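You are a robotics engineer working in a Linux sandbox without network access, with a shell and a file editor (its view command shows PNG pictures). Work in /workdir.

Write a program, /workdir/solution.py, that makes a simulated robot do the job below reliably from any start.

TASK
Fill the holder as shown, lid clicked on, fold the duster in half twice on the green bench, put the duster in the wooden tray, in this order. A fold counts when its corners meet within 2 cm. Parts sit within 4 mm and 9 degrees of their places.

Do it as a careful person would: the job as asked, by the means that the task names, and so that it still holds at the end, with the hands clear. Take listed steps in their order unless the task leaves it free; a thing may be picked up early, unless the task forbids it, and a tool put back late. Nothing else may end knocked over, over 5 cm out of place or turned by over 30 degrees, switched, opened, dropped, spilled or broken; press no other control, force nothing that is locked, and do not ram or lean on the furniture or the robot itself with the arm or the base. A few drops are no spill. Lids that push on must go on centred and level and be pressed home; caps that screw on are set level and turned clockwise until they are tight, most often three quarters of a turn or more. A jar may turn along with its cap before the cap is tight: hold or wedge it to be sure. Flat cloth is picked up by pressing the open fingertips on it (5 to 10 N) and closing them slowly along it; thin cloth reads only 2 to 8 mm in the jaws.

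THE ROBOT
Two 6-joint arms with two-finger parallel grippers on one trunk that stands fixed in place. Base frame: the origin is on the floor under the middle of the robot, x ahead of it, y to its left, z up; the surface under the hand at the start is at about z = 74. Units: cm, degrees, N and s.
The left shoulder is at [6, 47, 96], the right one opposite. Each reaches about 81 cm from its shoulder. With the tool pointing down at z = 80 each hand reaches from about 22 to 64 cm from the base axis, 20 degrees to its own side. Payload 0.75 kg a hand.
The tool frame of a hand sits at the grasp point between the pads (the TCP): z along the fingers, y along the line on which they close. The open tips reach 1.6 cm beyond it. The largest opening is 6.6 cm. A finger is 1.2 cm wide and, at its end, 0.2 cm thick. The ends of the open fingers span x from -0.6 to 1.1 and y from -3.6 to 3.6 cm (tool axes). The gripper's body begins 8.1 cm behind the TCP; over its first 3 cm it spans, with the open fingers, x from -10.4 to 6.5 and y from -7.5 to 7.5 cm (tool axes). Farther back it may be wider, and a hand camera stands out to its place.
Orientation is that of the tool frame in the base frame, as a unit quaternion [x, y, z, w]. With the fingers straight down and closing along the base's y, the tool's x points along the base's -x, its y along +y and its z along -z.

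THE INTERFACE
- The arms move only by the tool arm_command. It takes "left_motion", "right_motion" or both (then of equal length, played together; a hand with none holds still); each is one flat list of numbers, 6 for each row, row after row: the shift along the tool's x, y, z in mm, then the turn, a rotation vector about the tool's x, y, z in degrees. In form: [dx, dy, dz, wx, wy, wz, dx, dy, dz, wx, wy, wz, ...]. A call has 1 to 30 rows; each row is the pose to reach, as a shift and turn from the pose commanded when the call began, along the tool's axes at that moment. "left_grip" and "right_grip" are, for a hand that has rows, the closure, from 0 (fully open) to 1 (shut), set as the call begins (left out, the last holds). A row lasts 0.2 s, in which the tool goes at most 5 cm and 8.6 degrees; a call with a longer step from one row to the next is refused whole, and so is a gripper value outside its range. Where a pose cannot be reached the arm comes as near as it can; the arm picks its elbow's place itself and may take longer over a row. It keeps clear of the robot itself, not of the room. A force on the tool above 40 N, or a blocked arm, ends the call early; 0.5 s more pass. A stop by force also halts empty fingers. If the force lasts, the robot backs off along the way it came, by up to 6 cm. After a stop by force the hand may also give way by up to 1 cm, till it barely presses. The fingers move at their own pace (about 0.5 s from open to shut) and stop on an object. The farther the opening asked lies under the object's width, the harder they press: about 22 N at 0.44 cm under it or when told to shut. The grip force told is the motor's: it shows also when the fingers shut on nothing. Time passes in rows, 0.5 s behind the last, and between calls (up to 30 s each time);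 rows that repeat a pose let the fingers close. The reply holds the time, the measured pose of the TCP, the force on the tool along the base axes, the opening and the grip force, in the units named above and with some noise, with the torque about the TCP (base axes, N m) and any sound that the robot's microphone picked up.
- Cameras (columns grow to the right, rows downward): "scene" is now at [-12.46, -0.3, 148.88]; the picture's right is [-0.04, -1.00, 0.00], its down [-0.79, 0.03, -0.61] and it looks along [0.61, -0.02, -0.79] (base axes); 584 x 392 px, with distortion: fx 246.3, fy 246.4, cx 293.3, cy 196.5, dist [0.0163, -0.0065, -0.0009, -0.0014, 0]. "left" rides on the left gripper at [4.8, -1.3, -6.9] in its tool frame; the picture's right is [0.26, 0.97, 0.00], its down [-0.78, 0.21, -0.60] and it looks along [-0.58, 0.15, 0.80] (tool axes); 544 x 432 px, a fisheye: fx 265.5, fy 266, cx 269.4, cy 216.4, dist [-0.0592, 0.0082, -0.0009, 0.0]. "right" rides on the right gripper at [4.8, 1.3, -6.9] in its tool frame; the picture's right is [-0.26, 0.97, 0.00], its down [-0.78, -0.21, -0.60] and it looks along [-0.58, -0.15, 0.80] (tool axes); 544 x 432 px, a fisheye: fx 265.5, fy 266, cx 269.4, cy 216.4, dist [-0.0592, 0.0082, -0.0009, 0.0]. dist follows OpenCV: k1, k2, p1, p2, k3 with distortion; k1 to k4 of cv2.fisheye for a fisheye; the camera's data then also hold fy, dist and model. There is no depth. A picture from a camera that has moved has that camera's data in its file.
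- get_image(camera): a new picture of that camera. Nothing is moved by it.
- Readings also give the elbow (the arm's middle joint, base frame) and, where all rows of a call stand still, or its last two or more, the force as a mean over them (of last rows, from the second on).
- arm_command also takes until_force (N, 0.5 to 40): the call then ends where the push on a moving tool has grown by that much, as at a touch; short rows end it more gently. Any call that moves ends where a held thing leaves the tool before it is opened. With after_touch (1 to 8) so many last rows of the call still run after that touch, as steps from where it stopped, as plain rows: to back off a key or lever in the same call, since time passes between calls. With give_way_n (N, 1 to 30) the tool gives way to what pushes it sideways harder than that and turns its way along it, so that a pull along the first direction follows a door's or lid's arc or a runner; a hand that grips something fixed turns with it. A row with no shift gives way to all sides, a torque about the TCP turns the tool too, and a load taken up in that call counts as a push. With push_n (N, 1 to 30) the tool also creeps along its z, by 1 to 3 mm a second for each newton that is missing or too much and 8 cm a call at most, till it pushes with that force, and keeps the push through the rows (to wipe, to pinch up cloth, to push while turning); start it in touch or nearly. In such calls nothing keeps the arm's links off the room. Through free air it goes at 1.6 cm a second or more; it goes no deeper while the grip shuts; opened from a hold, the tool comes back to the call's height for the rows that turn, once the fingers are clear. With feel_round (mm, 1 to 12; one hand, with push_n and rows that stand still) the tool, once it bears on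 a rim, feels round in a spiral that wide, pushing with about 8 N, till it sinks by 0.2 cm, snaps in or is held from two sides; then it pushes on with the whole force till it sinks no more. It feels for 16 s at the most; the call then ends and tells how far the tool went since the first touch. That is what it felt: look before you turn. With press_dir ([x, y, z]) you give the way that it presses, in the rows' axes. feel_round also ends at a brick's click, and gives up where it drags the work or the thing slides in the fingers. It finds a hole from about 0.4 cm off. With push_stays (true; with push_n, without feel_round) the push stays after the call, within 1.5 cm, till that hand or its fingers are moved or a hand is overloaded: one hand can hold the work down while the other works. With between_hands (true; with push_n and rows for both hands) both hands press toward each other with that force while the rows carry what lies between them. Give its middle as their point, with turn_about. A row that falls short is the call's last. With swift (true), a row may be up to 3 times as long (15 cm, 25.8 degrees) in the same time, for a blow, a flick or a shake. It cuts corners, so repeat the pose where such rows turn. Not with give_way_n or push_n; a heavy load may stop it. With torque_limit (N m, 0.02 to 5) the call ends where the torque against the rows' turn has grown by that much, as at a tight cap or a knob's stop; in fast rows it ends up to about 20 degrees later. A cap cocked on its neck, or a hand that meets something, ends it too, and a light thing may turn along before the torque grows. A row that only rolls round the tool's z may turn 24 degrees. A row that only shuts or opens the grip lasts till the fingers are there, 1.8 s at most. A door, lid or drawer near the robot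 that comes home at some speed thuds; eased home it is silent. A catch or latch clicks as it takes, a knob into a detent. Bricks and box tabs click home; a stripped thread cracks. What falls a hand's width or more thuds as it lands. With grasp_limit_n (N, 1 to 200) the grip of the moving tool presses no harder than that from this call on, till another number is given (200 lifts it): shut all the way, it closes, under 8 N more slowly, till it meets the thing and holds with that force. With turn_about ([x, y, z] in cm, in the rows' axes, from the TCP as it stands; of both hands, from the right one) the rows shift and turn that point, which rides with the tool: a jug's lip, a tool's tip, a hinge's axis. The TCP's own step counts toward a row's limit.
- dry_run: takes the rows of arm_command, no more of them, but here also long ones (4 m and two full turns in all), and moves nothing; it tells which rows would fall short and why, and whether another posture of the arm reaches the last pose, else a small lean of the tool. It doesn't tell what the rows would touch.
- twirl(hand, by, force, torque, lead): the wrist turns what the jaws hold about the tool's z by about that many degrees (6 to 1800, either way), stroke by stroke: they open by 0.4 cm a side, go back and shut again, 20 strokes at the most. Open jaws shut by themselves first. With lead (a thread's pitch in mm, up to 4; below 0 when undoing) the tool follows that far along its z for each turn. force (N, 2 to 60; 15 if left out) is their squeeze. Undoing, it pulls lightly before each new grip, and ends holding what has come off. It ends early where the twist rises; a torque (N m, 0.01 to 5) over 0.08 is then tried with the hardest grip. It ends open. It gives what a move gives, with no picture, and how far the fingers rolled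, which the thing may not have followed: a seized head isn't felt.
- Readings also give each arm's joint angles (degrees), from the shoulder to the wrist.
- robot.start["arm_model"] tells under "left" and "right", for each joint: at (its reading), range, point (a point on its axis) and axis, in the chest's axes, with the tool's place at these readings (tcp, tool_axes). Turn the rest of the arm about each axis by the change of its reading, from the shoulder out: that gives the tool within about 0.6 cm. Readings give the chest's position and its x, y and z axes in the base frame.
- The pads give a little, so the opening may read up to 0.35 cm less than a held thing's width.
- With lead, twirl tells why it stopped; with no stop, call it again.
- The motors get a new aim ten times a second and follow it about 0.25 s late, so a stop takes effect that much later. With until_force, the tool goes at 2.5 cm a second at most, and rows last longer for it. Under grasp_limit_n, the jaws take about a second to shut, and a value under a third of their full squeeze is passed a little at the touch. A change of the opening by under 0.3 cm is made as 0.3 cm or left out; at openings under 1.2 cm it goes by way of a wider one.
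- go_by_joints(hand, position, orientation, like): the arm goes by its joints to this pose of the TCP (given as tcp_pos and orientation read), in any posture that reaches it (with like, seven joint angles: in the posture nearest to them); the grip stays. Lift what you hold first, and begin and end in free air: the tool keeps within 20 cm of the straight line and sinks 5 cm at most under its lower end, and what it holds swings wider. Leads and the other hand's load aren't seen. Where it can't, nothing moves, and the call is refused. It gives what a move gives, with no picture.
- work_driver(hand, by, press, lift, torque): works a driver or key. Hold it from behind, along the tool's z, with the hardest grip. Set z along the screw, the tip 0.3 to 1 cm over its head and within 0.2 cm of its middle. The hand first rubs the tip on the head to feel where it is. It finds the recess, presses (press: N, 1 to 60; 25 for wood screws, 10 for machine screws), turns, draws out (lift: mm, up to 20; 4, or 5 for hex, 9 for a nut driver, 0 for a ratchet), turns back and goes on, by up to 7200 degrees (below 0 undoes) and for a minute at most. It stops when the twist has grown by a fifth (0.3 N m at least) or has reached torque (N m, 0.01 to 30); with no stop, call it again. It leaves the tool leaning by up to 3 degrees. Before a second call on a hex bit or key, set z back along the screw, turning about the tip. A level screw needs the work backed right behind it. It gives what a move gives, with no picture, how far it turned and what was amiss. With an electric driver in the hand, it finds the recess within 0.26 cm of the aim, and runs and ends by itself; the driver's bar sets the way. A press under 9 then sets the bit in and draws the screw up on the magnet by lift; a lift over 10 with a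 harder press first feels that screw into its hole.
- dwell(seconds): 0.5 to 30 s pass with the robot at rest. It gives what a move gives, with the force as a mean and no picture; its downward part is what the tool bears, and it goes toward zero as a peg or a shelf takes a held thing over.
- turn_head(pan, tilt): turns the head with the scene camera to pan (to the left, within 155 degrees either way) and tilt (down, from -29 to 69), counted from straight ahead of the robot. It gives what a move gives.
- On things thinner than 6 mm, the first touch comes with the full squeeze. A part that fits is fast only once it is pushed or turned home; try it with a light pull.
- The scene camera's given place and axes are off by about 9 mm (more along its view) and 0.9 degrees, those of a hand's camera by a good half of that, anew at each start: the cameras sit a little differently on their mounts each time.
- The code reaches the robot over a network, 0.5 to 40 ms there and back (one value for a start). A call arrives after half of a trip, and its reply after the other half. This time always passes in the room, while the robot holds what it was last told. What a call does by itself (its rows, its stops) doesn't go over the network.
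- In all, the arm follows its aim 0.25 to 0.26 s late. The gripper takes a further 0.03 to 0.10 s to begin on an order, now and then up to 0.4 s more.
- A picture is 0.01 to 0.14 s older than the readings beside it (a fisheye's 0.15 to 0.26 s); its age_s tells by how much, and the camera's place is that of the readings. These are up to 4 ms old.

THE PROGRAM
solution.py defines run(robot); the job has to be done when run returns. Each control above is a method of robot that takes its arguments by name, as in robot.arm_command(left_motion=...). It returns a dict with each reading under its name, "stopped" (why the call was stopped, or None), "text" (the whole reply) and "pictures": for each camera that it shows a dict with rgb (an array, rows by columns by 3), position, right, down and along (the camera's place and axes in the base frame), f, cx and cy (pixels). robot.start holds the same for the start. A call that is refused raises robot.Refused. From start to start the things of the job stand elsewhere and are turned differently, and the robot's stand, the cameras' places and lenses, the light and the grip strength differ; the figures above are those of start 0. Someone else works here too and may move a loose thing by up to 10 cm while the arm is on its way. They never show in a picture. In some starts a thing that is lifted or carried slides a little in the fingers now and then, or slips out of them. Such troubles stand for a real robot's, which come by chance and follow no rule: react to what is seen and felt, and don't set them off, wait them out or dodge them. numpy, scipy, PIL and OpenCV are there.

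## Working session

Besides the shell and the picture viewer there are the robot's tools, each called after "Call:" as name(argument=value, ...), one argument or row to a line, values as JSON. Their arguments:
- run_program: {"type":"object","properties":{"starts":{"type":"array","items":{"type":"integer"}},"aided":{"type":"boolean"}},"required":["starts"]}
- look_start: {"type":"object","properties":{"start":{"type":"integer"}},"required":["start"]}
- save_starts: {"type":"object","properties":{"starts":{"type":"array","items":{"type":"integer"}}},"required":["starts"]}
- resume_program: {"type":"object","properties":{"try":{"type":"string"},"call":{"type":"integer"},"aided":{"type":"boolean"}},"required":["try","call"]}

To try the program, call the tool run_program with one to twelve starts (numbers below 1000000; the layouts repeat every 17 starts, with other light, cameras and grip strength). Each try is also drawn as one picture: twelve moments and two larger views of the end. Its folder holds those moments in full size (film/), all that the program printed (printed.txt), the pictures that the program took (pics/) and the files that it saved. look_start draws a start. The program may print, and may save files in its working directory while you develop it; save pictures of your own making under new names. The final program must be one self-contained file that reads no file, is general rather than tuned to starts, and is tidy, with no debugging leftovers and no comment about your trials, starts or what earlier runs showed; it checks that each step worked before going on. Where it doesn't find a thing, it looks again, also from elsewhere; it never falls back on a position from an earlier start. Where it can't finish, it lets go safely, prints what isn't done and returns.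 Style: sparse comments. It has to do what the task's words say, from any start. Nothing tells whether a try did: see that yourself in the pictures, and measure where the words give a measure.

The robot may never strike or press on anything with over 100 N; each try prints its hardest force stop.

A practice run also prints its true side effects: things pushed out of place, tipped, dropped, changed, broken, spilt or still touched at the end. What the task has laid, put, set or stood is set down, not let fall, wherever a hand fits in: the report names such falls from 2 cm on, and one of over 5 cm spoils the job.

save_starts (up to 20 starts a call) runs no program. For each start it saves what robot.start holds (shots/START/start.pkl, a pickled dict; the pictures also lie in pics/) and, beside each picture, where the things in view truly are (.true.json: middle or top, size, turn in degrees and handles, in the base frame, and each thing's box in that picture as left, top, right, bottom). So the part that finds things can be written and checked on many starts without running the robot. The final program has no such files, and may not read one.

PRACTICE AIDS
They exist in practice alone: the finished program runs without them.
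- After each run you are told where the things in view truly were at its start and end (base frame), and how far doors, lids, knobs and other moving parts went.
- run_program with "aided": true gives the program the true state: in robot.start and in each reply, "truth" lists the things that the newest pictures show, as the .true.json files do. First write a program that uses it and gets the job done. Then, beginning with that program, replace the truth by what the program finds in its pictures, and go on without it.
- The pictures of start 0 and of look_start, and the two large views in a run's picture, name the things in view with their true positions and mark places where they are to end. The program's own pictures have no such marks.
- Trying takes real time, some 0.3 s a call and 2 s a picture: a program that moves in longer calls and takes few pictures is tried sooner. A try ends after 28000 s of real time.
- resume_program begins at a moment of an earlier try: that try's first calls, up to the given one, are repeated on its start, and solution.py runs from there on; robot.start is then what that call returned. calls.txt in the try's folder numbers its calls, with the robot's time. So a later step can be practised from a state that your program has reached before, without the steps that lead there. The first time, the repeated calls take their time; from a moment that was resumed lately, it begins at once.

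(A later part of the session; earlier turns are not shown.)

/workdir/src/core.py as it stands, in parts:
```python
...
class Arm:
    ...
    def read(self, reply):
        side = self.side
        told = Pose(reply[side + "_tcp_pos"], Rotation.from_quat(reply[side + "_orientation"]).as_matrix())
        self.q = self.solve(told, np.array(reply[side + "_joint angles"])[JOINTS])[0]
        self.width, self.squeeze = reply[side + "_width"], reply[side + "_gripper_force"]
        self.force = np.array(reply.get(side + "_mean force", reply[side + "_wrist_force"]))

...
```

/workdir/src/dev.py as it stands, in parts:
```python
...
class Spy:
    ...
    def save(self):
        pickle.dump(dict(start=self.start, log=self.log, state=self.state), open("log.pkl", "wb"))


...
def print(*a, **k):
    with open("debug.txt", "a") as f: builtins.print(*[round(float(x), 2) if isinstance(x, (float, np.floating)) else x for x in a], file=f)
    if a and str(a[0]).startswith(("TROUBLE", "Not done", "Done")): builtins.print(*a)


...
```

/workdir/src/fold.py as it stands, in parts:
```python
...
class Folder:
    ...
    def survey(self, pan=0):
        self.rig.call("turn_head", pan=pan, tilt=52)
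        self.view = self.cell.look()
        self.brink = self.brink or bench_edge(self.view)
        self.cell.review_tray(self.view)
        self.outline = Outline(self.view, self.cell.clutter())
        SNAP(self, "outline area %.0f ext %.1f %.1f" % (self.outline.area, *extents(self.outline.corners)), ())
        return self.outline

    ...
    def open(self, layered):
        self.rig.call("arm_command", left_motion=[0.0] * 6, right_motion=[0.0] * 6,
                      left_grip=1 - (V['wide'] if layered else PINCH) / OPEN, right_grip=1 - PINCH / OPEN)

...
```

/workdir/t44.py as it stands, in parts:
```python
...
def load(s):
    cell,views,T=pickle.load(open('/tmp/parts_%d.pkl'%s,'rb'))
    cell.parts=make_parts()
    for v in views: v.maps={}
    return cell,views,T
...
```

View /workdir/runs/153_start35/film.png

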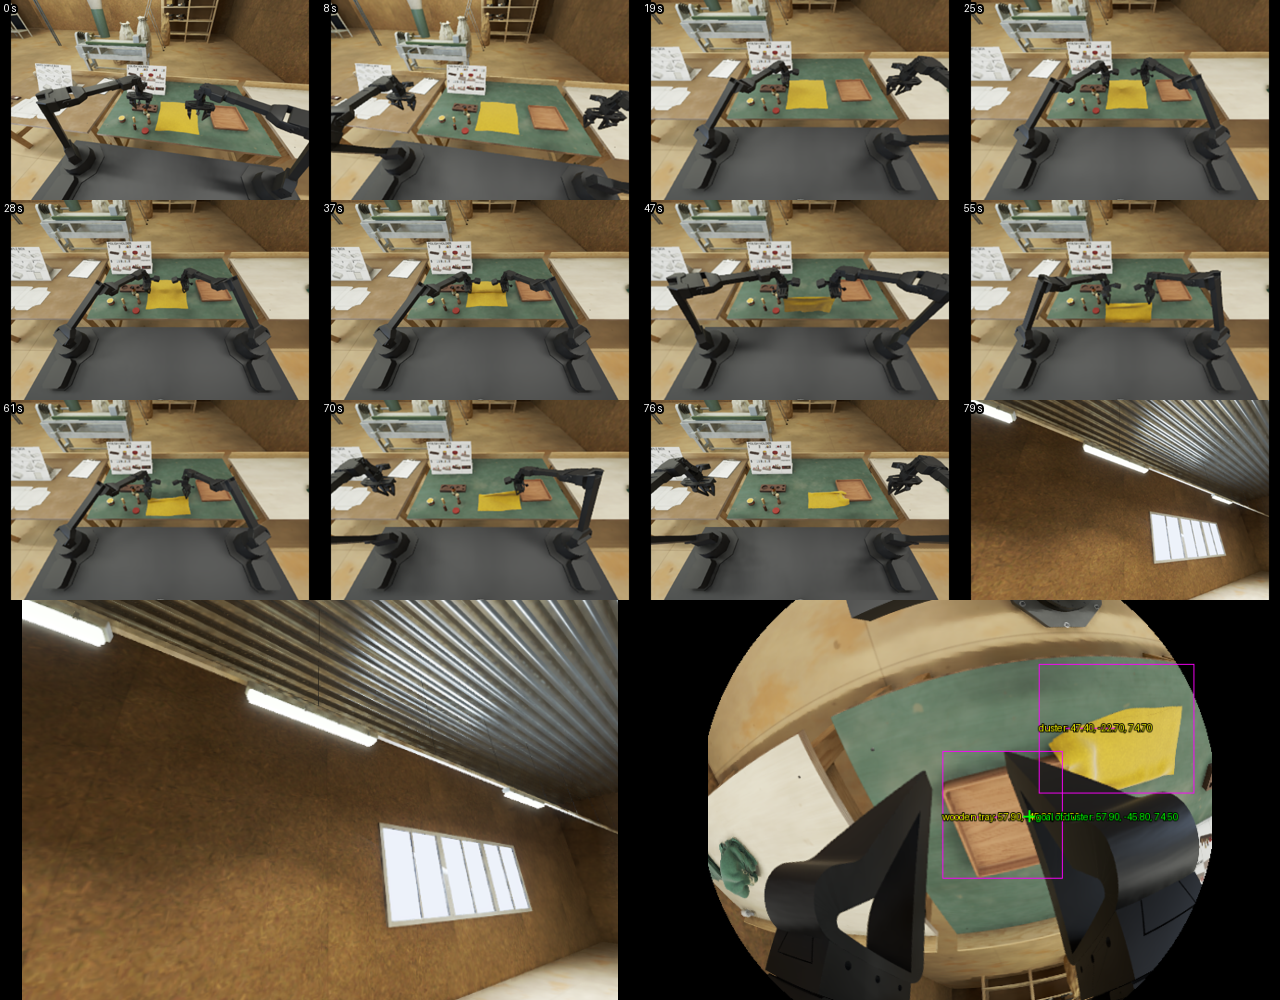

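```bash
cd /workdir && ls runs/153_start35/film runs/153_start35/pics; python - <<'E'
import pickle,numpy as np
L=pickle.load(open('/workdir/runs/153_start35/log.pkl','rb'))['log']
for i in range(23,len(L)):
    n,kw,r=L[i]
    if 't' in r: print(i+1,n,{k:(len(v)//6 if 'motion' in k else round(v,2)) for k,v in kw.items()},r['t'],'L',r['left_tcp_pos'],r['left_width'],'R',r['right_tcp_pos'],r['right_width'],r['right_gripper_force'])
L=pickle.load(open('/workdir/runs/148_start68/log.pkl','rb'))['log']
k=[i for i,(n,kw,r) in enumerate(L) if kw.get('left_grip')==0.5 and kw.get('right_grip')==0.5][0]
for i in range(k-2,k+9):
    n,kw,r=L[i]
    if 't' in r: print(i+1,n,{k:(len(v)//6 if 'motion' in k else round(v,2)) for k,v in kw.items()},r['t'],'L',r['left_tcp_pos'],r['left_width'],'R',r['right_tcp_pos'],r['right_width'],r['right_gripper_force'])
from PIL import Image
import glob
F=sorted(glob.glob('/workdir/runs/153_start35/film/*'))
print(F)
ims=[Image.open(f).convert('RGB') for f in F[8:11]]
W,H=ims[0].size
out=Image.new('RGB',(1500,420))
for i,im in enumerate(ims): out.paste(im.crop((int(W*.36),int(H*.3),int(W*.36)+int(W*.4),int(H*.3)+int(H*.4))).resize((500,420),Image.LANCZOS),(500*i,0))
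out.save('/workdir/pics/a.png')
E
```

```text
runs/153_start35/film:
00_0s.png
01_8s.png
02_19s.png
03_25s.png
04_28s.png
05_37s.png
06_47s.png
07_55s.png
08_61s.png
09_70s.png
10_76s.png
11_79s.png

runs/153_start35/pics:
000_left.json
000_left.png
000_right.json
000_right.png
000_scene.json
000_scene.png
005_scene.json
005_scene.png
012_left.json
012_left.png
013_right.json
013_right.png
015_scene.json
015_scene.png
023_scene.json
023_scene.png
029_scene.json
029_scene.png
045_scene.json
045_scene.png
25 arm_command {'left_motion': 9, 'right_motion': 9} 51.5 L [26.96, 9.53, 85.44] 0.21 R [27.02, -19.92, 85.43] 0.21 28.6
26 arm_command {'left_motion': 7, 'right_motion': 7} 53.4 L [31.77, 9.68, 84.6] 0.21 R [32.09, -19.98, 84.73] 0.19 28.0
27 arm_command {'left_motion': 7, 'right_motion': 7} 55.4 L [36.64, 9.5, 83.35] 0.21 R [36.87, -20.04, 83.52] 0.19 27.9
28 arm_command {'left_motion': 7, 'right_motion': 7} 57.3 L [41.5, 9.6, 81.45] 0.21 R [41.54, -19.86, 81.4] 0.19 28.2
29 arm_command {'left_motion': 7, 'right_motion': 7} 59.3 L [46.03, 9.57, 78.93] 0.21 R [46.41, -19.77, 78.97] 0.19 28.0
30 arm_command {'left_motion': 1, 'left_grip': 0.5, 'right_motion': 1, 'right_grip': 0.5} 60.7 L [45.98, 9.64, 78.91] 3.3 R [46.57, -19.73, 78.97] 3.3 0.1
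31 arm_command {'left_motion': 9, 'right_motion': 9} 63.0 L [46.36, 9.7, 83.13] 3.3 R [46.41, -19.99, 82.99] 3.3 0.0
32 arm_command {'left_motion': 8, 'right_motion': 8} 65.3 L [46.36, 16.92, 85.18] 3.3 R [46.49, -27.23, 84.9] 3.3 0.0
33 arm_command {'left_motion': 21} 70.1 L [29.45, 51.88, 101.86] 3.3 R [46.49, -27.18, 84.94] 3.3 0.1
34 arm_command {'right_motion': 20} 74.7 L [29.45, 51.89, 101.85] 3.3 R [30.22, -52.04, 102.09] 3.3 0.1
35 turn_head {'pan': 0, 'tilt': 52} 75.7 L [29.45, 51.89, 101.85] 3.3 R [30.21, -52.04, 102.09] 3.3 0.0
273 arm_command {'left_motion': 7, 'right_motion': 7} 489.5 L [38.05, 11.97, 82.59] 0.21 R [37.97, -16.52, 81.1] 0.21 16.4
274 arm_command {'left_motion': 7, 'right_motion': 7} 491.5 L [43.24, 12.08, 79.88] 0.21 R [42.94, -16.62, 78.49] 0.21 16.2
275 arm_command {'left_motion': 1, 'left_grip': 0.5, 'right_motion': 1, 'right_grip': 0.5} 492.4 L [43.31, 12.05, 79.82] 3.31 R [42.95, -16.65, 78.43] 3.31 0.0
276 arm_command {'left_motion': 9, 'right_motion': 9} 494.8 L [42.96, 12.36, 83.97] 3.31 R [43.24, -16.13, 83.5] 3.31 0.1
277 arm_command {'left_motion': 8, 'right_motion': 8} 497.0 L [42.94, 19.37, 85.97] 3.31 R [43.25, -23.16, 85.77] 3.31 0.1
278 arm_command {'left_motion': 20} 501.6 L [30.38, 50.72, 102.04] 3.31 R [43.28, -23.14, 85.8] 3.31 0.2
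279 arm_command {'right_motion': 21} 506.4 L [30.29, 50.68, 102.02] 3.31 R [30.26, -52.42, 102.05] 3.31 0.0
280 turn_head {'pan': 0, 'tilt': 52} 507.4 L [30.29, 50.68, 102.03] 3.31 R [30.26, -52.42, 102.04] 3.31 0.0
282 arm_command {'left_motion': 1, 'left_grip': 0.32, 'right_motion': 1, 'right_grip': 0.32} 510.1 L [30.3, 50.69, 102.03] 4.5 R [30.21, -52.42, 102.01] 4.5 0.1
283 arm_command {'left_motion': 29} 516.5 L [41.56, 1.67, 83.1] 4.5 R [30.22, -52.43, 102.02] 4.5 0.2
['/workdir/runs/153_start35/film/00_0s.png', '/workdir/runs/153_start35/film/01_8s.png', '/workdir/runs/153_start35/film/02_19s.png', '/workdir/runs/153_start35/film/03_25s.png', '/workdir/runs/153_start35/film/04_28s.png', '/workdir/runs/153_start35/film/05_37s.png', '/workdir/runs/153_start35/film/06_47s.png', '/workdir/runs/153_start35/film/07_55s.png', '/workdir/runs/153_start35/film/08_61s.png', '/workdir/runs/153_start35/film/09_70s.png', '/workdir/runs/153_start35/film/10_76s.png', '/workdir/runs/153_start35/film/11_79s.png']
```

View /workdir/pics/a.png

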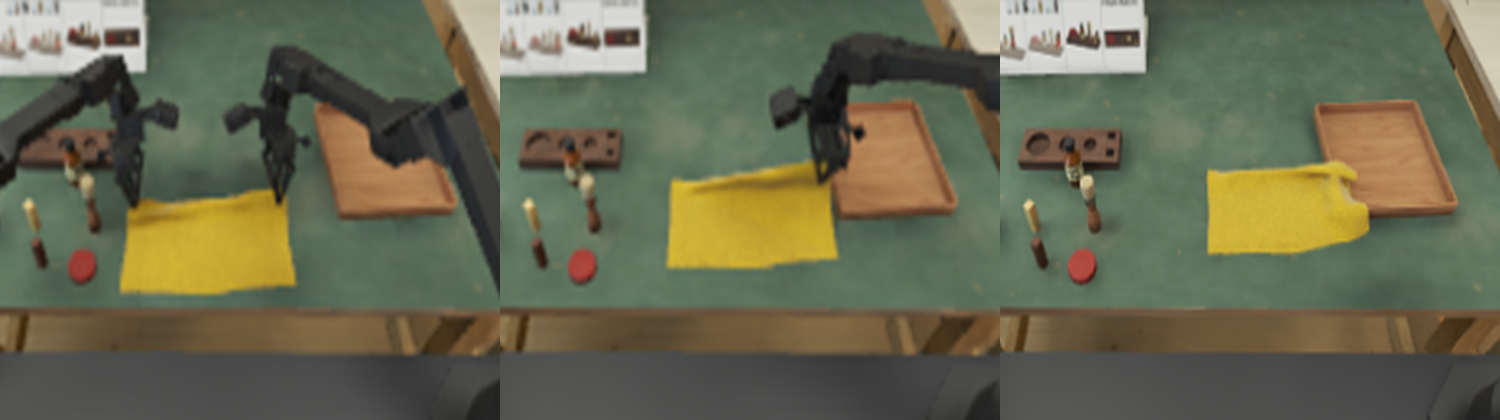

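```bash
cd /workdir && cat > solution.py <<'E'
import pickle, numpy as np
def run(robot):
    L=pickle.load(open('/workdir/runs/153_start35/log.pkl','rb'))['log']
    def snap(tag):
        r=robot.get_image(camera='right')
        for t in r.get('truth') or []:
            if t['name']=='duster': print(tag, t['own_corners'], t['centre'])
    snap('held')
    robot.arm_command(**L[29][1]); snap('open')
    robot.arm_command(**L[30][1]); snap('up'); robot.get_image(camera='left')
    robot.dwell(seconds=3); snap('wait')
    robot.arm_command(right_motion=[0.0]*6,right_grip=0.0); snap('wide')
    robot.arm_command(right_motion=[0,0,-20,0,0,0]*3); snap('up2')
    robot.get_image(camera='scene')
E
sed -n 28,33p runs/153_start35/calls.txt
```

```text
28 57.3 s arm_command
29 59.3 s arm_command
30 60.7 s arm_command
31 63.0 s arm_command
32 65.3 s arm_command
33 70.1 s arm_command
```

Call:
resume_program(
  try="153_start35",
  call=29,
  aided=true,
)

```text
start 35: the program ran to its end; ended at 69 s after 13 calls; force stops 0; side effects: duster is still touched; picture: runs/154_start35/film.png
truly, at the start (base frame, cm): polish tin middle [43.2, 41.5, 76.1], turned 173.0 degrees; lemon oil bottle middle [53.6, 24.0, 78.7], turned 21.0 degrees; round wax brush middle [43.6, 18.5, 79.6], turned 106.0 degrees; pale filler stick middle [43.3, 31.1, 77.1], turned -120.0 degrees; dark filler stick middle [36.4, 28.2, 77.1], turned -25.0 degrees; red lid middle [35.8, 20.1, 74.6], turned -146.0 degrees; duster middle [55.4, -4.8, 74.0], its own corners [[37.5, 12.7, 74.1], [38.3, -21.7, 74.1], [72.4, -21.5, 74.1], [71.6, 12.8, 74.1]], 100% lying open; green bench top [70.0, -8.0, 74.0], turned -90.0 degrees; wooden tray top [57.9, -45.8, 74.5], turned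 -88.0 degrees
truly, at the end (base frame, cm): polish tin middle [43.2, 41.5, 76.1], turned 173.0 degrees; lemon oil bottle middle [53.6, 24.0, 78.7], turned 21.0 degrees; round wax brush middle [43.6, 18.5, 79.6], turned 106.0 degrees; pale filler stick middle [43.3, 31.1, 77.1], turned -120.0 degrees; dark filler stick middle [36.4, 28.2, 77.1], turned -25.0 degrees; red lid middle [35.8, 20.1, 74.6], turned -146.0 degrees; duster middle [43.2, -8.2, 75.4], its own corners [[32.3, 7.8, 74.2], [38.9, -26.0, 74.2], [39.3, -26.7, 74.1], [32.7, 7.0, 74.1]], 48% lying open; green bench top [70.0, -8.0, 74.0], turned -90.0 degrees; wooden tray top [57.9, -45.8, 74.5], turned -88.0 degrees; wooden tray middle [57.9, -45.8, 75.5], turned -88.0 degrees
held [[31.6, 12.8, 74.1], [31.8, -21.6, 74.2], [31.9, -22.3, 74.1], [31.8, 11.9, 74.1]] [39.5, -5.1, 75.0]
open [[31.6, 12.2, 74.2], [32.9, -22.2, 74.2], [33.0, -23.0, 74.1], [31.9, 11.4, 74.1]] [40.2, -5.5, 74.5]
up [[32.0, 9.4, 74.2], [36.5, -24.7, 74.2], [36.7, -25.5, 74.1], [32.4, 8.6, 74.1]] [41.9, -7.3, 75.2]
wait [[32.1, 9.3, 74.2], [36.5, -24.8, 74.2], [36.8, -25.5, 74.1], [32.4, 8.6, 74.1]] [42.0, -7.3, 75.2]
wide [[32.1, 8.1, 74.2], [38.8, -25.7, 74.2], [39.2, -26.4, 74.1], [32.5, 7.3, 74.1]] [43.1, -7.9, 75.1]
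up2 [[32.3, 7.8, 74.2], [38.9, -26.0, 74.2], [39.3, -26.7, 74.1], [32.7, 7.0, 74.1]] [43.2, -8.2, 75.4]
```

```bash
cd /workdir && ls runs/154_start35/pics/*.png; python - <<'E'
from PIL import Image
import glob
F=sorted(glob.glob('/workdir/runs/154_start35/pics/*.png'))
F=[f for f in F if 'scene' not in f][-7:]
F=[f for f in F][:3]+F[3:4]+F[5:7]
print(F)
out=Image.new('RGB',(544*3,432*2))
for i,f in enumerate(F): out.paste(Image.open(f).convert('RGB'),(544*(i%3),432*(i//3)))
out.save('/workdir/pics/a.png')
E
```

```text
runs/154_start35/pics/040_right.png
runs/154_start35/pics/042_right.png
runs/154_start35/pics/044_right.png
runs/154_start35/pics/045_left.png
runs/154_start35/pics/048_right.png
runs/154_start35/pics/050_right.png
runs/154_start35/pics/052_right.png
runs/154_start35/pics/053_scene.png
['/workdir/runs/154_start35/pics/040_right.png', '/workdir/runs/154_start35/pics/042_right.png', '/workdir/runs/154_start35/pics/044_right.png', '/workdir/runs/154_start35/pics/045_left.png', '/workdir/runs/154_start35/pics/050_right.png', '/workdir/runs/154_start35/pics/052_right.png']
```

View /workdir/pics/a.png

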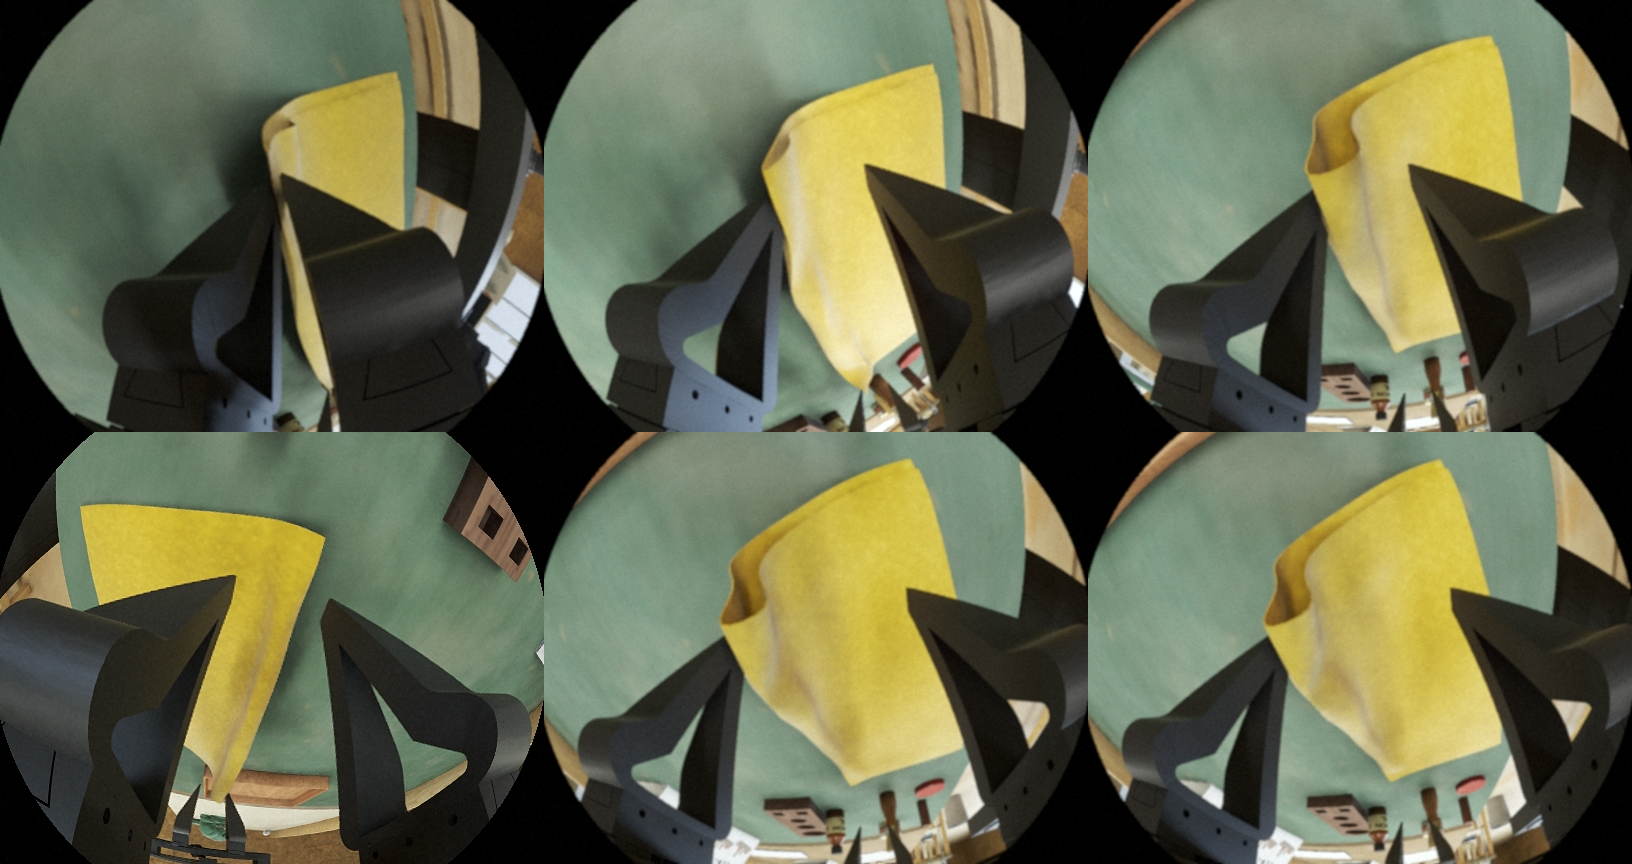

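```bash
cd /workdir && cat > t99.py <<'E'
import glob,re,numpy as np
num=lambda l:[float(x) for x in re.findall(r'-?\d+\.?\d*',l)]
n1=n2=n3=0
for d in sorted(glob.glob('/workdir/runs/1[1-5]*_*')):
    try: T=open(d+'/debug.txt').read().split('\n')
    except: continue
    for i,l in enumerate(T):
        if ('hanging' in l or 'towed' in l) and 'c3' in l:
            nx=[m for m in T[i+1:i+12] if 'outline' in m and 'c3' in m]
            if not nx: continue
            a,b=num(l.split('c3')[1]),num(nx[0].split('c3')[1])
            if 'towed' in l:
                n3+=1
                if np.hypot(a[0]-b[0],a[1]-b[1])>1.5: print(d,'tow',a[:2],b[:2])
            else:
                if 'ALL' in l: n2+=1
                else: n1+=1
                if abs(a[1]-b[1])>2.5: print(d,T[0][:50],'fold2' if 'ALL' in l else 'fold1',a[:2],b[:2],l.split(' w ')[-1])
print(n1,n2,n3)
E
python t99.py
cat > solution.py <<'E'
import pickle, numpy as np
from scipy.spatial.transform import Rotation as Ro
def run(robot):
    L=pickle.load(open('/workdir/runs/153_start35/log.pkl','rb'))['log']
    S={}
    def cmd(**k):
        S['r']=robot.arm_command(**k); return S['r']
    def snap(tag):
        r=robot.get_image(camera='right')
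        for t in r.get('truth') or []:
            if t['name']=='duster': print(tag, t['own_corners'], t['centre'], S['r']['right_width'], S['r']['right_tcp_pos'], S['r']['right_wrist_force'])
    def move(d,n=3,**k):
        v=Ro.from_quat(S['r']['right_orientation']).inv().apply(d)*10
        rows=[]
        for i in range(n+2): rows+=list(map(float,v*min(1,(i+1)/n)))+[0,0,0]
        return cmd(right_motion=rows,**k)
    cmd(**L[29][1]); snap('open')
    cmd(**L[30][1]); snap('up')
    cmd(right_motion=[0.0]*6,right_grip=1.0); snap('shut')
    cmd(right_motion=[0.0]*6,right_grip=0.5); snap('reopen')
    cmd(right_motion=[0,0,-30,0,0,0]+[0,0,10,0,0,0]+[0,0,-30,0,0,0]+[0.0]*12,swift=True); snap('shake')
    move([0,0,-8.3],6,until_force=6); snap('down')
    move([0,0,7],4); snap('up again')
E
```

```text
/workdir/runs/118_start0 V {'gap': 0.08} fold2 [34.1, -15.0] [39.4, -19.1] 0.18 0.18
/workdir/runs/120_start36 V {'rs': 0.45} fold1 [31.7, -13.0] [28.2, -16.1] 0.2 0.2
/workdir/runs/121_start8 V {'lean': 12, 'heel': 0.58, 'stow': 0} fold2 [18.7, -11.1] [26.3, -15.9] 0.96 0.26
/workdir/runs/123_start13 V {'stow': 0} fold1 [21.0, 14.6] [34.5, 4.1] 0.2 0.23
/workdir/runs/131_start8 V {'stow': 0, 'cycles': [{}, {'side': 3}, {'roll': fold2 [22.5, -2.2] [41.6, 23.9] 0.26 0.2
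/workdir/runs/131_start9 V {'stow': 0, 'cycles': [{}, {'side': 3}, {'roll': fold2 [25.6, -18.3] [25.5, -25.3] 0.18 0.18
/workdir/runs/141_start13   tray 1.0 fold1 [21.4, 14.6] [34.1, 5.5] 0.2 0.23
/workdir/runs/153_start35 V {'stow': 1} fold1 [26.2, 11.7] [38.6, -6.5] 0.21 0.21
222 200 125
```

Call:
resume_program(
  try="153_start35",
  call=29,
  aided=true,
)

```text
start 35: the program ran to its end; ended at 73 s after 14 calls; force stops 0; side effects: none; picture: runs/155_start35/film.png
truly, at the start (base frame, cm): polish tin middle [43.2, 41.5, 76.1], turned 173.0 degrees; lemon oil bottle middle [53.6, 24.0, 78.7], turned 21.0 degrees; round wax brush middle [43.6, 18.5, 79.6], turned 106.0 degrees; pale filler stick middle [43.3, 31.1, 77.1], turned -120.0 degrees; dark filler stick middle [36.4, 28.2, 77.1], turned -25.0 degrees; red lid middle [35.8, 20.1, 74.6], turned -146.0 degrees; duster middle [55.4, -4.8, 74.0], its own corners [[37.5, 12.7, 74.1], [38.3, -21.7, 74.1], [72.4, -21.5, 74.1], [71.6, 12.8, 74.1]], 100% lying open; green bench top [70.0, -8.0, 74.0], turned -90.0 degrees; wooden tray top [57.9, -45.8, 74.5], turned -88.0 degrees
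truly, at the end (base frame, cm): polish tin middle [43.2, 41.5, 76.1], turned 173.0 degrees; lemon oil bottle middle [53.6, 24.0, 78.7], turned 21.0 degrees; round wax brush middle [43.6, 18.5, 79.6], turned 106.0 degrees; pale filler stick middle [43.3, 31.1, 77.1], turned -120.0 degrees; dark filler stick middle [36.4, 28.2, 77.1], turned -25.0 degrees; red lid middle [35.8, 20.1, 74.6], turned -146.0 degrees; duster middle [42.9, -7.9, 74.2], its own corners [[32.3, 8.5, 74.2], [37.6, -25.4, 74.2], [37.8, -26.1, 74.1], [32.7, 7.7, 74.1]], 52% lying open; green bench top [70.0, -8.0, 74.0], turned -90.0 degrees; wooden tray top [57.9, -45.8, 74.5], turned -88.0 degrees; wooden tray middle [57.9, -45.8, 75.5], turned -88.0 degrees
open [[31.6, 12.2, 74.2], [32.9, -22.2, 74.2], [33.0, -23.0, 74.1], [31.9, 11.4, 74.1]] [40.2, -5.5, 74.5] 3.3 [46.57, -19.7, 78.97] [0.5, 0.5, -0.9]
up [[32.0, 9.4, 74.2], [36.5, -24.7, 74.2], [36.7, -25.5, 74.1], [32.4, 8.6, 74.1]] [42.0, -7.3, 75.1] 3.3 [46.36, -20.02, 82.99] [-0.4, -1.1, -0.1]
shut [[32.1, 9.4, 74.2], [36.4, -24.7, 74.2], [36.7, -25.5, 74.1], [32.4, 8.7, 74.1]] [41.8, -7.3, 75.1] 0.19 [46.49, -20.04, 83.0] [1.9, 2.0, 1.3]
reopen [[32.1, 9.3, 74.2], [36.6, -24.8, 74.2], [36.8, -25.6, 74.1], [32.4, 8.5, 74.1]] [42.0, -7.3, 75.1] 3.3 [46.49, -20.05, 83.01] [0.3, 0.8, -0.5]
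shake [[32.3, 8.5, 74.2], [37.9, -25.5, 74.2], [38.2, -26.2, 74.1], [32.6, 7.7, 74.1]] [42.7, -7.8, 75.2] 3.3 [47.03, -19.69, 83.8] [-0.4, -0.8, 1.1]
down [[32.3, 8.5, 74.2], [37.9, -25.5, 74.2], [38.1, -26.2, 74.1], [32.6, 7.7, 74.1]] [42.9, -7.9, 74.2] 3.3 [47.02, -19.74, 75.89] [0.7, -1.0, 3.6]
up again [[32.3, 8.5, 74.2], [37.6, -25.4, 74.2], [37.8, -26.1, 74.1], [32.7, 7.7, 74.1]] [42.9, -7.9, 74.2] 3.3 [46.29, -20.27, 81.0] [-0.2, -0.1, -0.7]
```

```bash
cd /workdir && cat t92.py; for r in 153_start0 151_start34 153_start12 151_start12 153_start13 151_start13 153_start9 153_start47 153_start14 153_start2 153_start37; do echo $r; grep "hanging.*ALL\|outline.*ALL\|^tow\|gripped\|towed" runs/$r/debug.txt | head -5 | sed 's/outline area//' | cut -c1-130; done
```

```text
import sys,glob,re,numpy as np
num=lambda l:[float(x) for x in re.findall(r'-?\d+\.?\d*',l)]
for a in sys.argv[1:]:
  for d in sorted(glob.glob('/workdir/runs/%s_*'%a),key=lambda d:int(d.split('start')[1])):
    T=open(d+'/debug.txt').read().split('\n')
    L=[l for l in T if 'ALL' in l and 'hanging' not in l]; tow=[l for l in T if l.startswith('tow')]; ins=[l for l in T if l.startswith('inside')]
    if len(L)<4 or not tow: continue
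    o=[]
    for l in L[:4]:
        r=num(l.split(' x ')[1]); o.append(((r[4]+r[5]-r[3])/2,(r[3]+r[4]-r[5])/2,(r[1]+r[2]-r[0])/2,(r[1]-r[2]),r[0], float(l.split('ALL')[1].split()[0])))
    o=np.array(o)
    print(d[-11:].replace('_start','_').lstrip('s/').ljust(7),'t %4.1f'%o[0,0],'dt',' '.join('%4.1f'%v for v in np.diff(o[:,0])),'| dx12',' '.join('%4.1f'%v for v in o[:,3]),'| all %.1f %.1f'%(o[0,5],o[-1,5]),tow[0].split('] ')[1],ins[0].split('[')[1].split(']')[0],'|',ins[-1][7:], L[1].split(' w ')[1].split()[1])
153_start0
69 hanging c3 22.0 -1.5 x 0.5 -1.3 -1.3 y 0.5 0 0.4 z 0.4 0.9 -0.1 ALL 1.9 w 0.36 0.18
81  320 ext 16.9 16.7 c3 29.5 -0.9 x 0.6 0.8 -0.1 y 1.0 0.3 0.6 ALL 1.2
tow [37.56 -8.81 74.  ] 8.35 [(86, 18)] 28.0
97 gripped c3 29.4 -0.9 x 0.5 1.7 -0.2 y 1.0 0.6 0.5 ALL 1.9 w 3.25 0.18
100 towed c3 53.1 -28.0 x 0.7 2.2 -0.3 y 1.2 0.4 0.5 ALL 2.4
151_start34
67 hanging c3 21.7 -1.2 x 0 -2.1 -2.1 y 0.2 -0.6 0.3 z 0.2 0.5 0 ALL 2.3 w 0.26 0.18
79  321 ext 17.9 16.0 c3 29.9 -0.7 x 0.4 0.5 0 y 0.9 0.8 1.2 ALL 1.2
tow [37.44 -8.19 74.  ] 8.18 [(85, 18)] 28.0
94 gripped c3 29.7 -0.7 x 0.4 1.0 -0.1 y 0.9 0.9 1.2 ALL 1.4 w 3.26 0.17
97 towed c3 55.1 -30.2 x 0.3 1.5 -0.3 y 1.1 0.9 0.8 ALL 1.8
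153_start12
64 hanging c3 21.6 -1.0 x 0.2 -1.5 -1.3 y 0.5 0 0.4 z 0 0.6 -0.2 ALL 1.9 w 0.27 0.16
76  338 ext 18.0 16.7 c3 29.0 -1.0 x 0.8 0.3 -0.6 y 1.2 0.7 0.8 ALL 1.5
tow [37.38 -9.06 74.  ] 8.28 [(88, 18)] 28.0
90 gripped c3 28.9 -1.0 x 0.9 0.8 -0.6 y 1.2 0.7 0.7 ALL 1.6 w 3.32 0.16
93 towed c3 57.3 -34.6 x 0.9 1.6 -0.8 y 1.4 0.8 0.5 ALL 2.4
151_start12
66 hanging c3 21.4 -1.0 x 0.3 -0.9 -0.8 y 0.7 -0.1 0 z 0.1 0.8 -0.2 ALL 1.6 w 0.27 0.16
78  333 ext 18.0 16.4 c3 29.4 -0.9 x 0.5 0.6 -0.4 y 1.0 0.9 0.6 ALL 1.1
tow [38.   -9.06 74.  ] 8.25 [(91, 18)] 28.0
92 gripped c3 29.6 -1.1 x 0.3 1.4 -0.1 y 1.3 0.7 0.5 ALL 1.6 w 3.24 0.57
95 towed c3 58.5 -36.5 x 0.5 1.6 0 y 1.3 0.2 -0.2 ALL 1.6
153_start13
63 hanging c3 21.3 -0.5 x 0.8 -1.5 -1.4 y 0.2 -0.2 0.2 z 0.2 0.8 0 ALL 2.4 w 0.26 0.2
76  323 ext 18.1 16.1 c3 28.8 -0.7 x 0.4 0.5 0 y 0.7 0.8 1.2 ALL 1.2
tow [37.44 -8.56 74.  ] 8.26 [(87, 18)] 28.0
91 gripped c3 28.6 -0.8 x 0.4 0.8 -0.1 y 0.8 1.0 1.3 ALL 1.3 w 3.23 0.17
94 towed c3 51.9 -22.9 x 0.3 1.6 -0.3 y 0.6 0.9 1.0 ALL 2.0
151_start13
66 hanging c3 21.6 -0.7 x 0 -1.3 -1.3 y 0.3 -0.3 0.2 z 0.2 0.5 0 ALL 1.5 w 0.26 0.17
78  317 ext 18.0 15.6 c3 28.5 -1.0 x 0.3 0.4 0 y 0.5 0.7 1.3 ALL 1.3
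tow [37.38 -8.81 74.  ] 7.94 [(87, 18)] 28.0
95 gripped c3 28.7 -1.1 x 0.2 0.8 0 y 0.6 0.7 1.2 ALL 1.2 w 3.27 0.66
98 towed c3 50.5 -23.1 x 0.1 1.4 0 y 0.9 -0.1 0.3 ALL 1.7
153_start9
62 hanging c3 22.2 0 x 0.5 -2.4 -2.4 y 0.5 -0.7 -0.1 z -0.4 -0.8 -2.3 ALL 3.5 w 0.22 0.18
75  346 ext 19.0 16.4 c3 30.7 -0.2 x -0.1 -1.1 -2.6 y 0.7 -0.2 0.2 ALL 2.6
tow [37.12 -8.56 74.  ] 8.76 [(89, 18)] 28.0
88 gripped c3 30.7 -0.2 x -0.1 -1.1 -2.6 y 0.7 -0.2 0.2 ALL 2.6 w 3.32 0.53
91 towed c3 59.6 -34.4 x 0 -0.7 -2.6 y 0.9 0.1 0.1 ALL 2.7
153_start47
72 hanging c3 21.2 -0.9 x 0.5 -0.9 -0.9 y -0.2 -0.7 -0.1 z 0.3 0.5 -0.1 ALL 1.5 w 0.24 0.18
84  323 ext 17.8 16.2 c3 28.9 -0.5 x 0.4 0.3 -0.2 y 0.5 0.6 1.0 ALL 1.0
tow [37.25 -8.56 74.  ] 8.51 [(85, 18)] 28.0
101 gripped c3 29.1 -0.4 x 0.4 0.4 -0.1 y 0.4 0.7 1.0 ALL 1.0 w 3.33 0.53
104 towed c3 54.2 -24.5 x 0.2 0.4 0.1 y 0.8 0.7 0.9 ALL 0.9
153_start14
62 hanging c3 21.8 -0.2 x 0.4 -2.0 -2.1 y 0.1 -0.8 0 z 0.1 0.5 -0.1 ALL 2.6 w 0.29 0.17
74  326 ext 17.8 16.4 c3 28.9 -0.6 x 0.3 0.2 -0.4 y 0.8 0.4 0.8 ALL 0.9
tow [37.12 -8.94 74.  ] 8.17 [(86, 10)] 28.0
87 gripped c3 29.3 -0.6 x 0.3 0.5 -0.3 y 0.8 0.3 0.7 ALL 0.9 w 3.27 0.61
90 towed c3 49.2 -27.0 x 0.2 0.7 0.2 y 1.0 0 0.3 ALL 1.2
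153_start2
88 hanging c3 26.3 -0.4 x 0.1 -1.2 -1.1 y 0 -0.3 -0.3 z 0.4 1.5 -0.1 ALL 1.9 w 0.28 0.2
100  304 ext 16.9 16.4 c3 30.2 -0.5 x 0.4 1.4 -0.2 y 0.5 0.1 -0.1 ALL 1.6
tow [38.31 -9.19 74.  ] 8.86 [(87, 18)] 28.0
117 gripped c3 30.1 -0.6 x 0.4 1.4 -0.2 y 0.6 0.2 0 ALL 1.6 w 3.28 0.57
120 towed c3 50.3 -35.5 x 0.3 0.8 0 y 0.8 -0.2 -0.3 ALL 1.1
153_start37
65 hanging c3 21.3 -1.4 x 0 -1.0 -0.9 y 0.1 -0.3 0.2 ALL 1.1 w 0.35 0.16
77  328 ext 18.0 16.2 c3 28.9 -1.6 x 0.5 0.1 -0.6 y 1.0 0.7 0.7 ALL 1.2
tow [37.25 -9.19 74.  ] 8.31 [(86, 10)] 28.0
94 gripped c3 28.9 -1.6 x 0.5 0.2 -0.4 y 1.0 0.8 0.7 ALL 1.1 w 3.35 0.3
97 towed c3 51.1 -25.7 x 0.2 0.1 -0.4 y 1.3 0.9 0.8 ALL 1.3
```

```bash
cd /workdir && cat > t100.py <<'E'
import pickle,sys,numpy as np
from PIL import Image, ImageDraw
runs=sys.argv[1:]
out=Image.new('RGB',(400*4,330*((len(runs)+1)//2)))
for k,run in enumerate(runs):
    L=pickle.load(open('/workdir/runs/%s/log.pkl'%run,'rb'))['log']
    i=[i for i,(n,kw,r) in enumerate(L) if kw.get('grasp_limit_n')==30 and 'left_grip' not in kw][-1]
    print(run,' '.join('[%.2f z%.2f F%.1f]'%(r['right_width'],r['right_tcp_pos'][2],r['right_wrist_force'][2]) for n,kw,r in L[i-6:i+1] if 't' in r), L[i][2]['right_gripper_force'], L[i+2][2].get('right_width'))
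    pics=[r for n,kw,r in L[i+1:i+5] if n=='get_image']
    for j,r in enumerate(pics[:2]):
        im=Image.fromarray(r['pictures']['right']['rgb']).crop((150,70,390,268)).resize((400,330),Image.LANCZOS)
        ImageDraw.Draw(im).text((5,5),run,fill=(255,0,0))
        out.paste(im,(400*(2*(k%2)+j),330*(k//2)))
out.save('/workdir/pics/a.png')
E
python t100.py 153_start0 153_start47 153_start12 153_start14 153_start13 153_start2
```

```text
153_start0 [4.42 z75.95 F4.1] [4.37 z75.93 F7.4] [3.69 z75.79 F4.9] [2.99 z75.59 F7.5] [2.16 z75.42 F8.7] [1.35 z75.22 F8.7] [0.18 z75.03 F5.4] 22.0 0.18
153_start47 [4.46 z77.09 F2.5] [4.41 z77.07 F5.9] [3.72 z76.94 F2.2] [2.92 z76.76 F-0.2] [2.23 z76.56 F3.3] [1.35 z76.35 F7.5] [0.53 z76.26 F2.6] 7.1 0.24
153_start12 [4.40 z77.25 F4.8] [4.43 z77.25 F3.7] [3.70 z77.08 F4.2] [3.00 z76.94 F0.3] [2.16 z76.74 F4.2] [1.35 z76.53 F5.5] [0.16 z76.37 F2.0] 33.2 0.16
153_start14 [4.43 z77.53 F4.0] [3.72 z77.40 F3.1] [2.93 z77.18 F1.0] [2.20 z77.02 F6.6] [1.41 z76.87 F0.4] [0.61 z76.66 F3.6] 4.8 0.25
153_start13 [4.39 z77.09 F4.9] [4.36 z77.08 F9.3] [3.76 z76.93 F4.0] [2.97 z76.76 F3.3] [2.18 z76.59 F3.7] [1.39 z76.40 F2.9] [0.17 z76.15 F1.9] 26.8 0.17
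153_start2 [4.48 z76.30 F2.4] [4.47 z76.29 F3.7] [3.75 z76.10 F6.3] [2.97 z75.92 F3.6] [2.18 z75.77 F3.8] [1.40 z75.58 F4.3] [0.57 z75.56 F6.2] 5.4 0.22
```

View /workdir/pics/a.png

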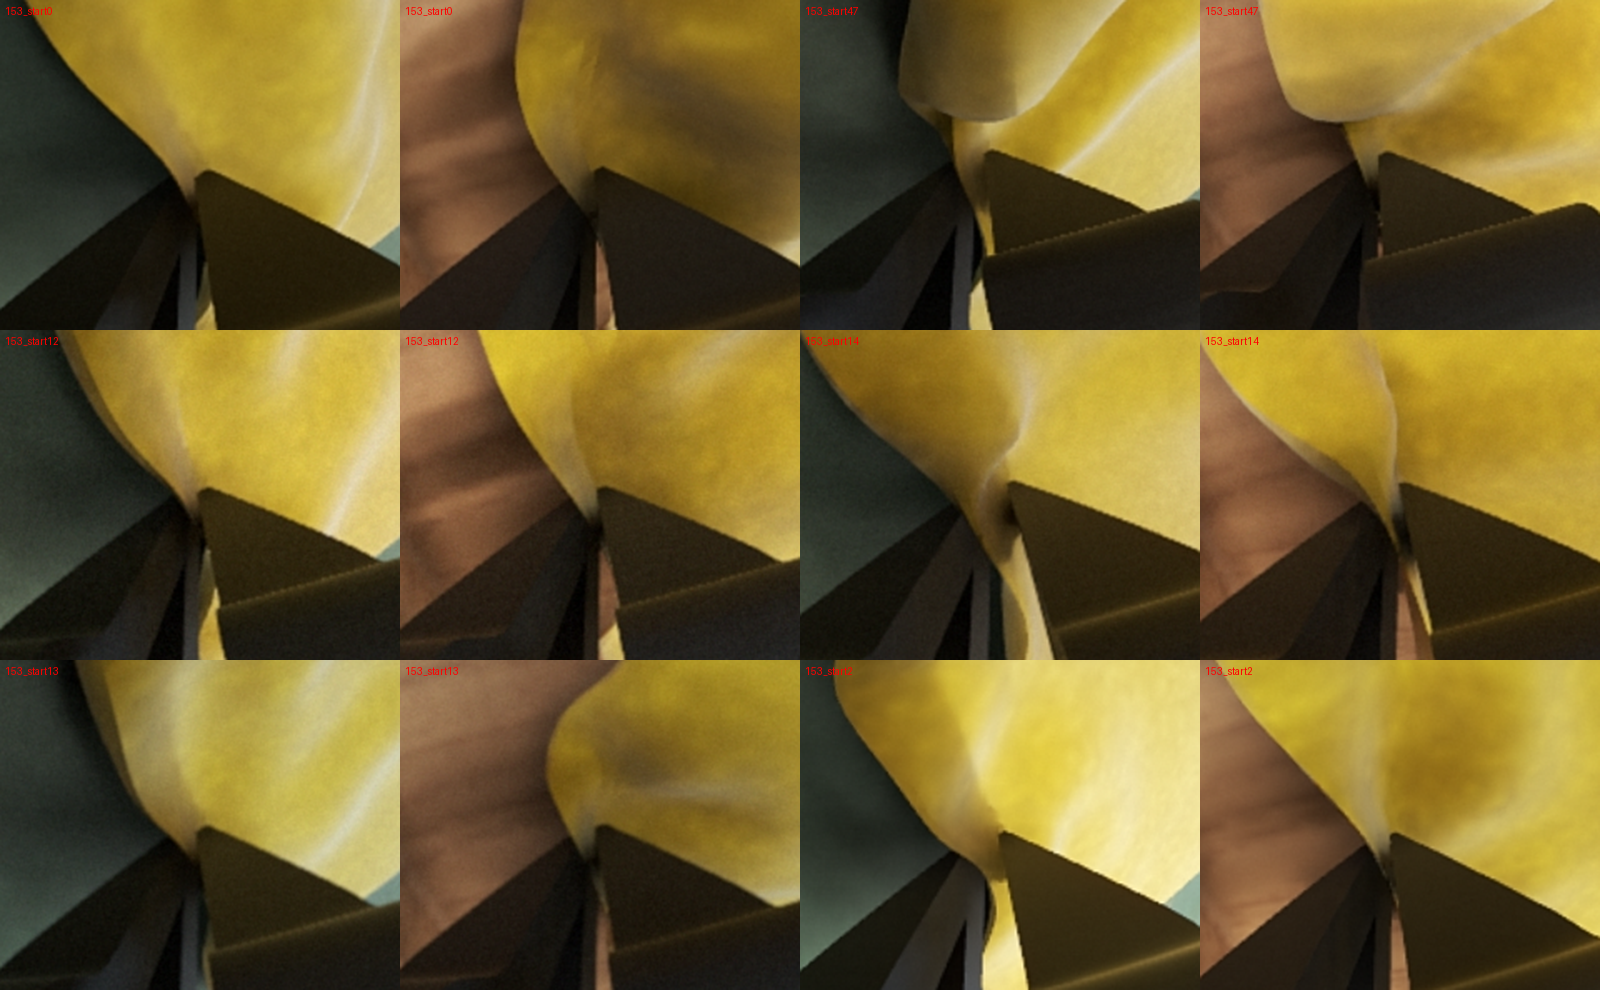

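```bash
cd /workdir && for n in 141 142 143 144 145 146 147; do echo "== $n $(head -1 runs/${n}_start*/debug.txt | grep '^V' | sort | uniq -c | tr '\n' ' ' | cut -c1-300)"; python t92.py $n | awk '{print $1,$9,$10,$11,$12,$13,"w",$NF}'; done 2>/dev/null | cut -c1-320; grep -h "def scoop" -A14 runs/147_start0/solution.py 2>/dev/null; ls runs/147_start0
```

```text
== 141 
141_0 dx12 -0.8 0.0 2.4 2.3 w 0.26
141_2 dx12 0.5 0.5 0.0 0.2 w 0.53
141_3 dx12 0.6 0.7 0.3 0.2 w 0.3
141_4 dx12 0.5 1.0 1.0 1.1 w 0.51
141_8 dx12 0.3 0.3 1.3 1.3 w 0.63
141_9 dx12 0.1 0.2 1.4 1.4 w 0.64
141_12 dx12 0.4 0.4 0.1 0.1 w 0.59
141_13 dx12 0.1 0.3 0.8 0.8 w 0.17
141_34 dx12 0.9 0.9 1.6 1.6 w 0.17
141_36 dx12 -0.1 0.3 0.7 0.7 w 0.29
141_38 dx12 0.0 0.5 1.8 1.8 w 0.16
141_42 dx12 0.6 0.5 -0.1 -0.2 w 0.48
== 142 
== 143 
== 144 
== 145       3 V {'D': 1.4, 'w': 5.0, 'h': 9}       3 V {'D': 2.0, 'w': 4.0, 'run': 1.5}       3 V {'D': 2.0, 'w': 6.4} 
== 146 
146_0 dx12 -0.1 -0.1 2.8 2.9 w 0.21
146_2 dx12 0.5 0.5 0.0 0.0 w 0.5
146_3 dx12 0.7 0.6 0.2 0.2 w 0.54
146_4 dx12 1.5 1.4 1.8 1.7 w 0.49
146_8 dx12 0.6 0.8 0.8 0.8 w 0.23
146_9 dx12 0.0 0.1 0.9 0.8 w 0.31
146_12 dx12 0.7 0.6 0.0 0.0 w 0.62
146_13 dx12 -0.5 0.0 0.0 0.0 w 0.36
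146_34 dx12 0.1 0.2 1.3 1.0 w 0.23
146_36 dx12 -0.7 -0.6 -0.3 -0.3 w 0.43
146_38 dx12 -0.6 -0.5 -0.6 -0.6 w 0.42
146_42 dx12 -0.7 -0.3 -0.2 -0.2 w 0.67
== 147 
147_0 dx12 0.6 0.4 0.3 0.2 w 1.04
147_2 dx12 -0.1 -0.2 -0.3 -0.2 w 0.67
147_3 dx12 -0.2 -0.3 -0.1 -0.2 w 0.48
147_4 dx12 0.6 0.7 1.3 1.4 w 0.68
147_8 dx12 0.6 0.9 1.5 1.5 w 1.02
147_9 dx12 1.1 1.1 1.0 1.0 w 0.62
147_12 dx12 1.5 1.5 0.7 0.7 w 0.43
147_13 dx12 -0.7 -0.6 -0.5 -0.4 w 0.53
147_34 dx12 0.0 0.3 -0.3 -0.3 w 0.34
147_36 dx12 0.4 1.4 2.2 2.2 w 0.51
147_38 dx12 0.3 0.7 2.0 2.0 w 0.16
147_42 dx12 0.4 0.3 2.8 2.7 w 0.69
    def scoop(self, tool):
        """Slides one finger in under the fold while the other comes straight down, so that no layer is dragged."""
        rig, arm = self.rig, self.right
        across = tool.R[:, 1] * (1, 1, -1) * -np.sign(tool.R[2, 1])
        grips = {width: tool.shifted(LOW * UP + width / 2 * across) for width in np.linspace(V['scoop'], 1.4, 5)}
        rig.go(arm, grips[V['scoop']].shifted(3 * UP))
        self.check_unmoved()
        rig.go(arm, grips.pop(V['scoop']), step=1.0, within=0.15)
        for width, grip in grips.items():
            rig.go(arm, grip, right_grip=1 - width / OPEN)
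        rig.grip(arm, 0, grasp_limit_n=30)

    def tow(self, packet):
        """Grips the packet by its last fold line, which is ahead in its frame, and draws it into the tray."""
        cell, rig, arm = self.cell, self.rig, self.right
calls.txt
debug.txt
film
film.png
log.pkl
pics
printed.txt
solution.py
```

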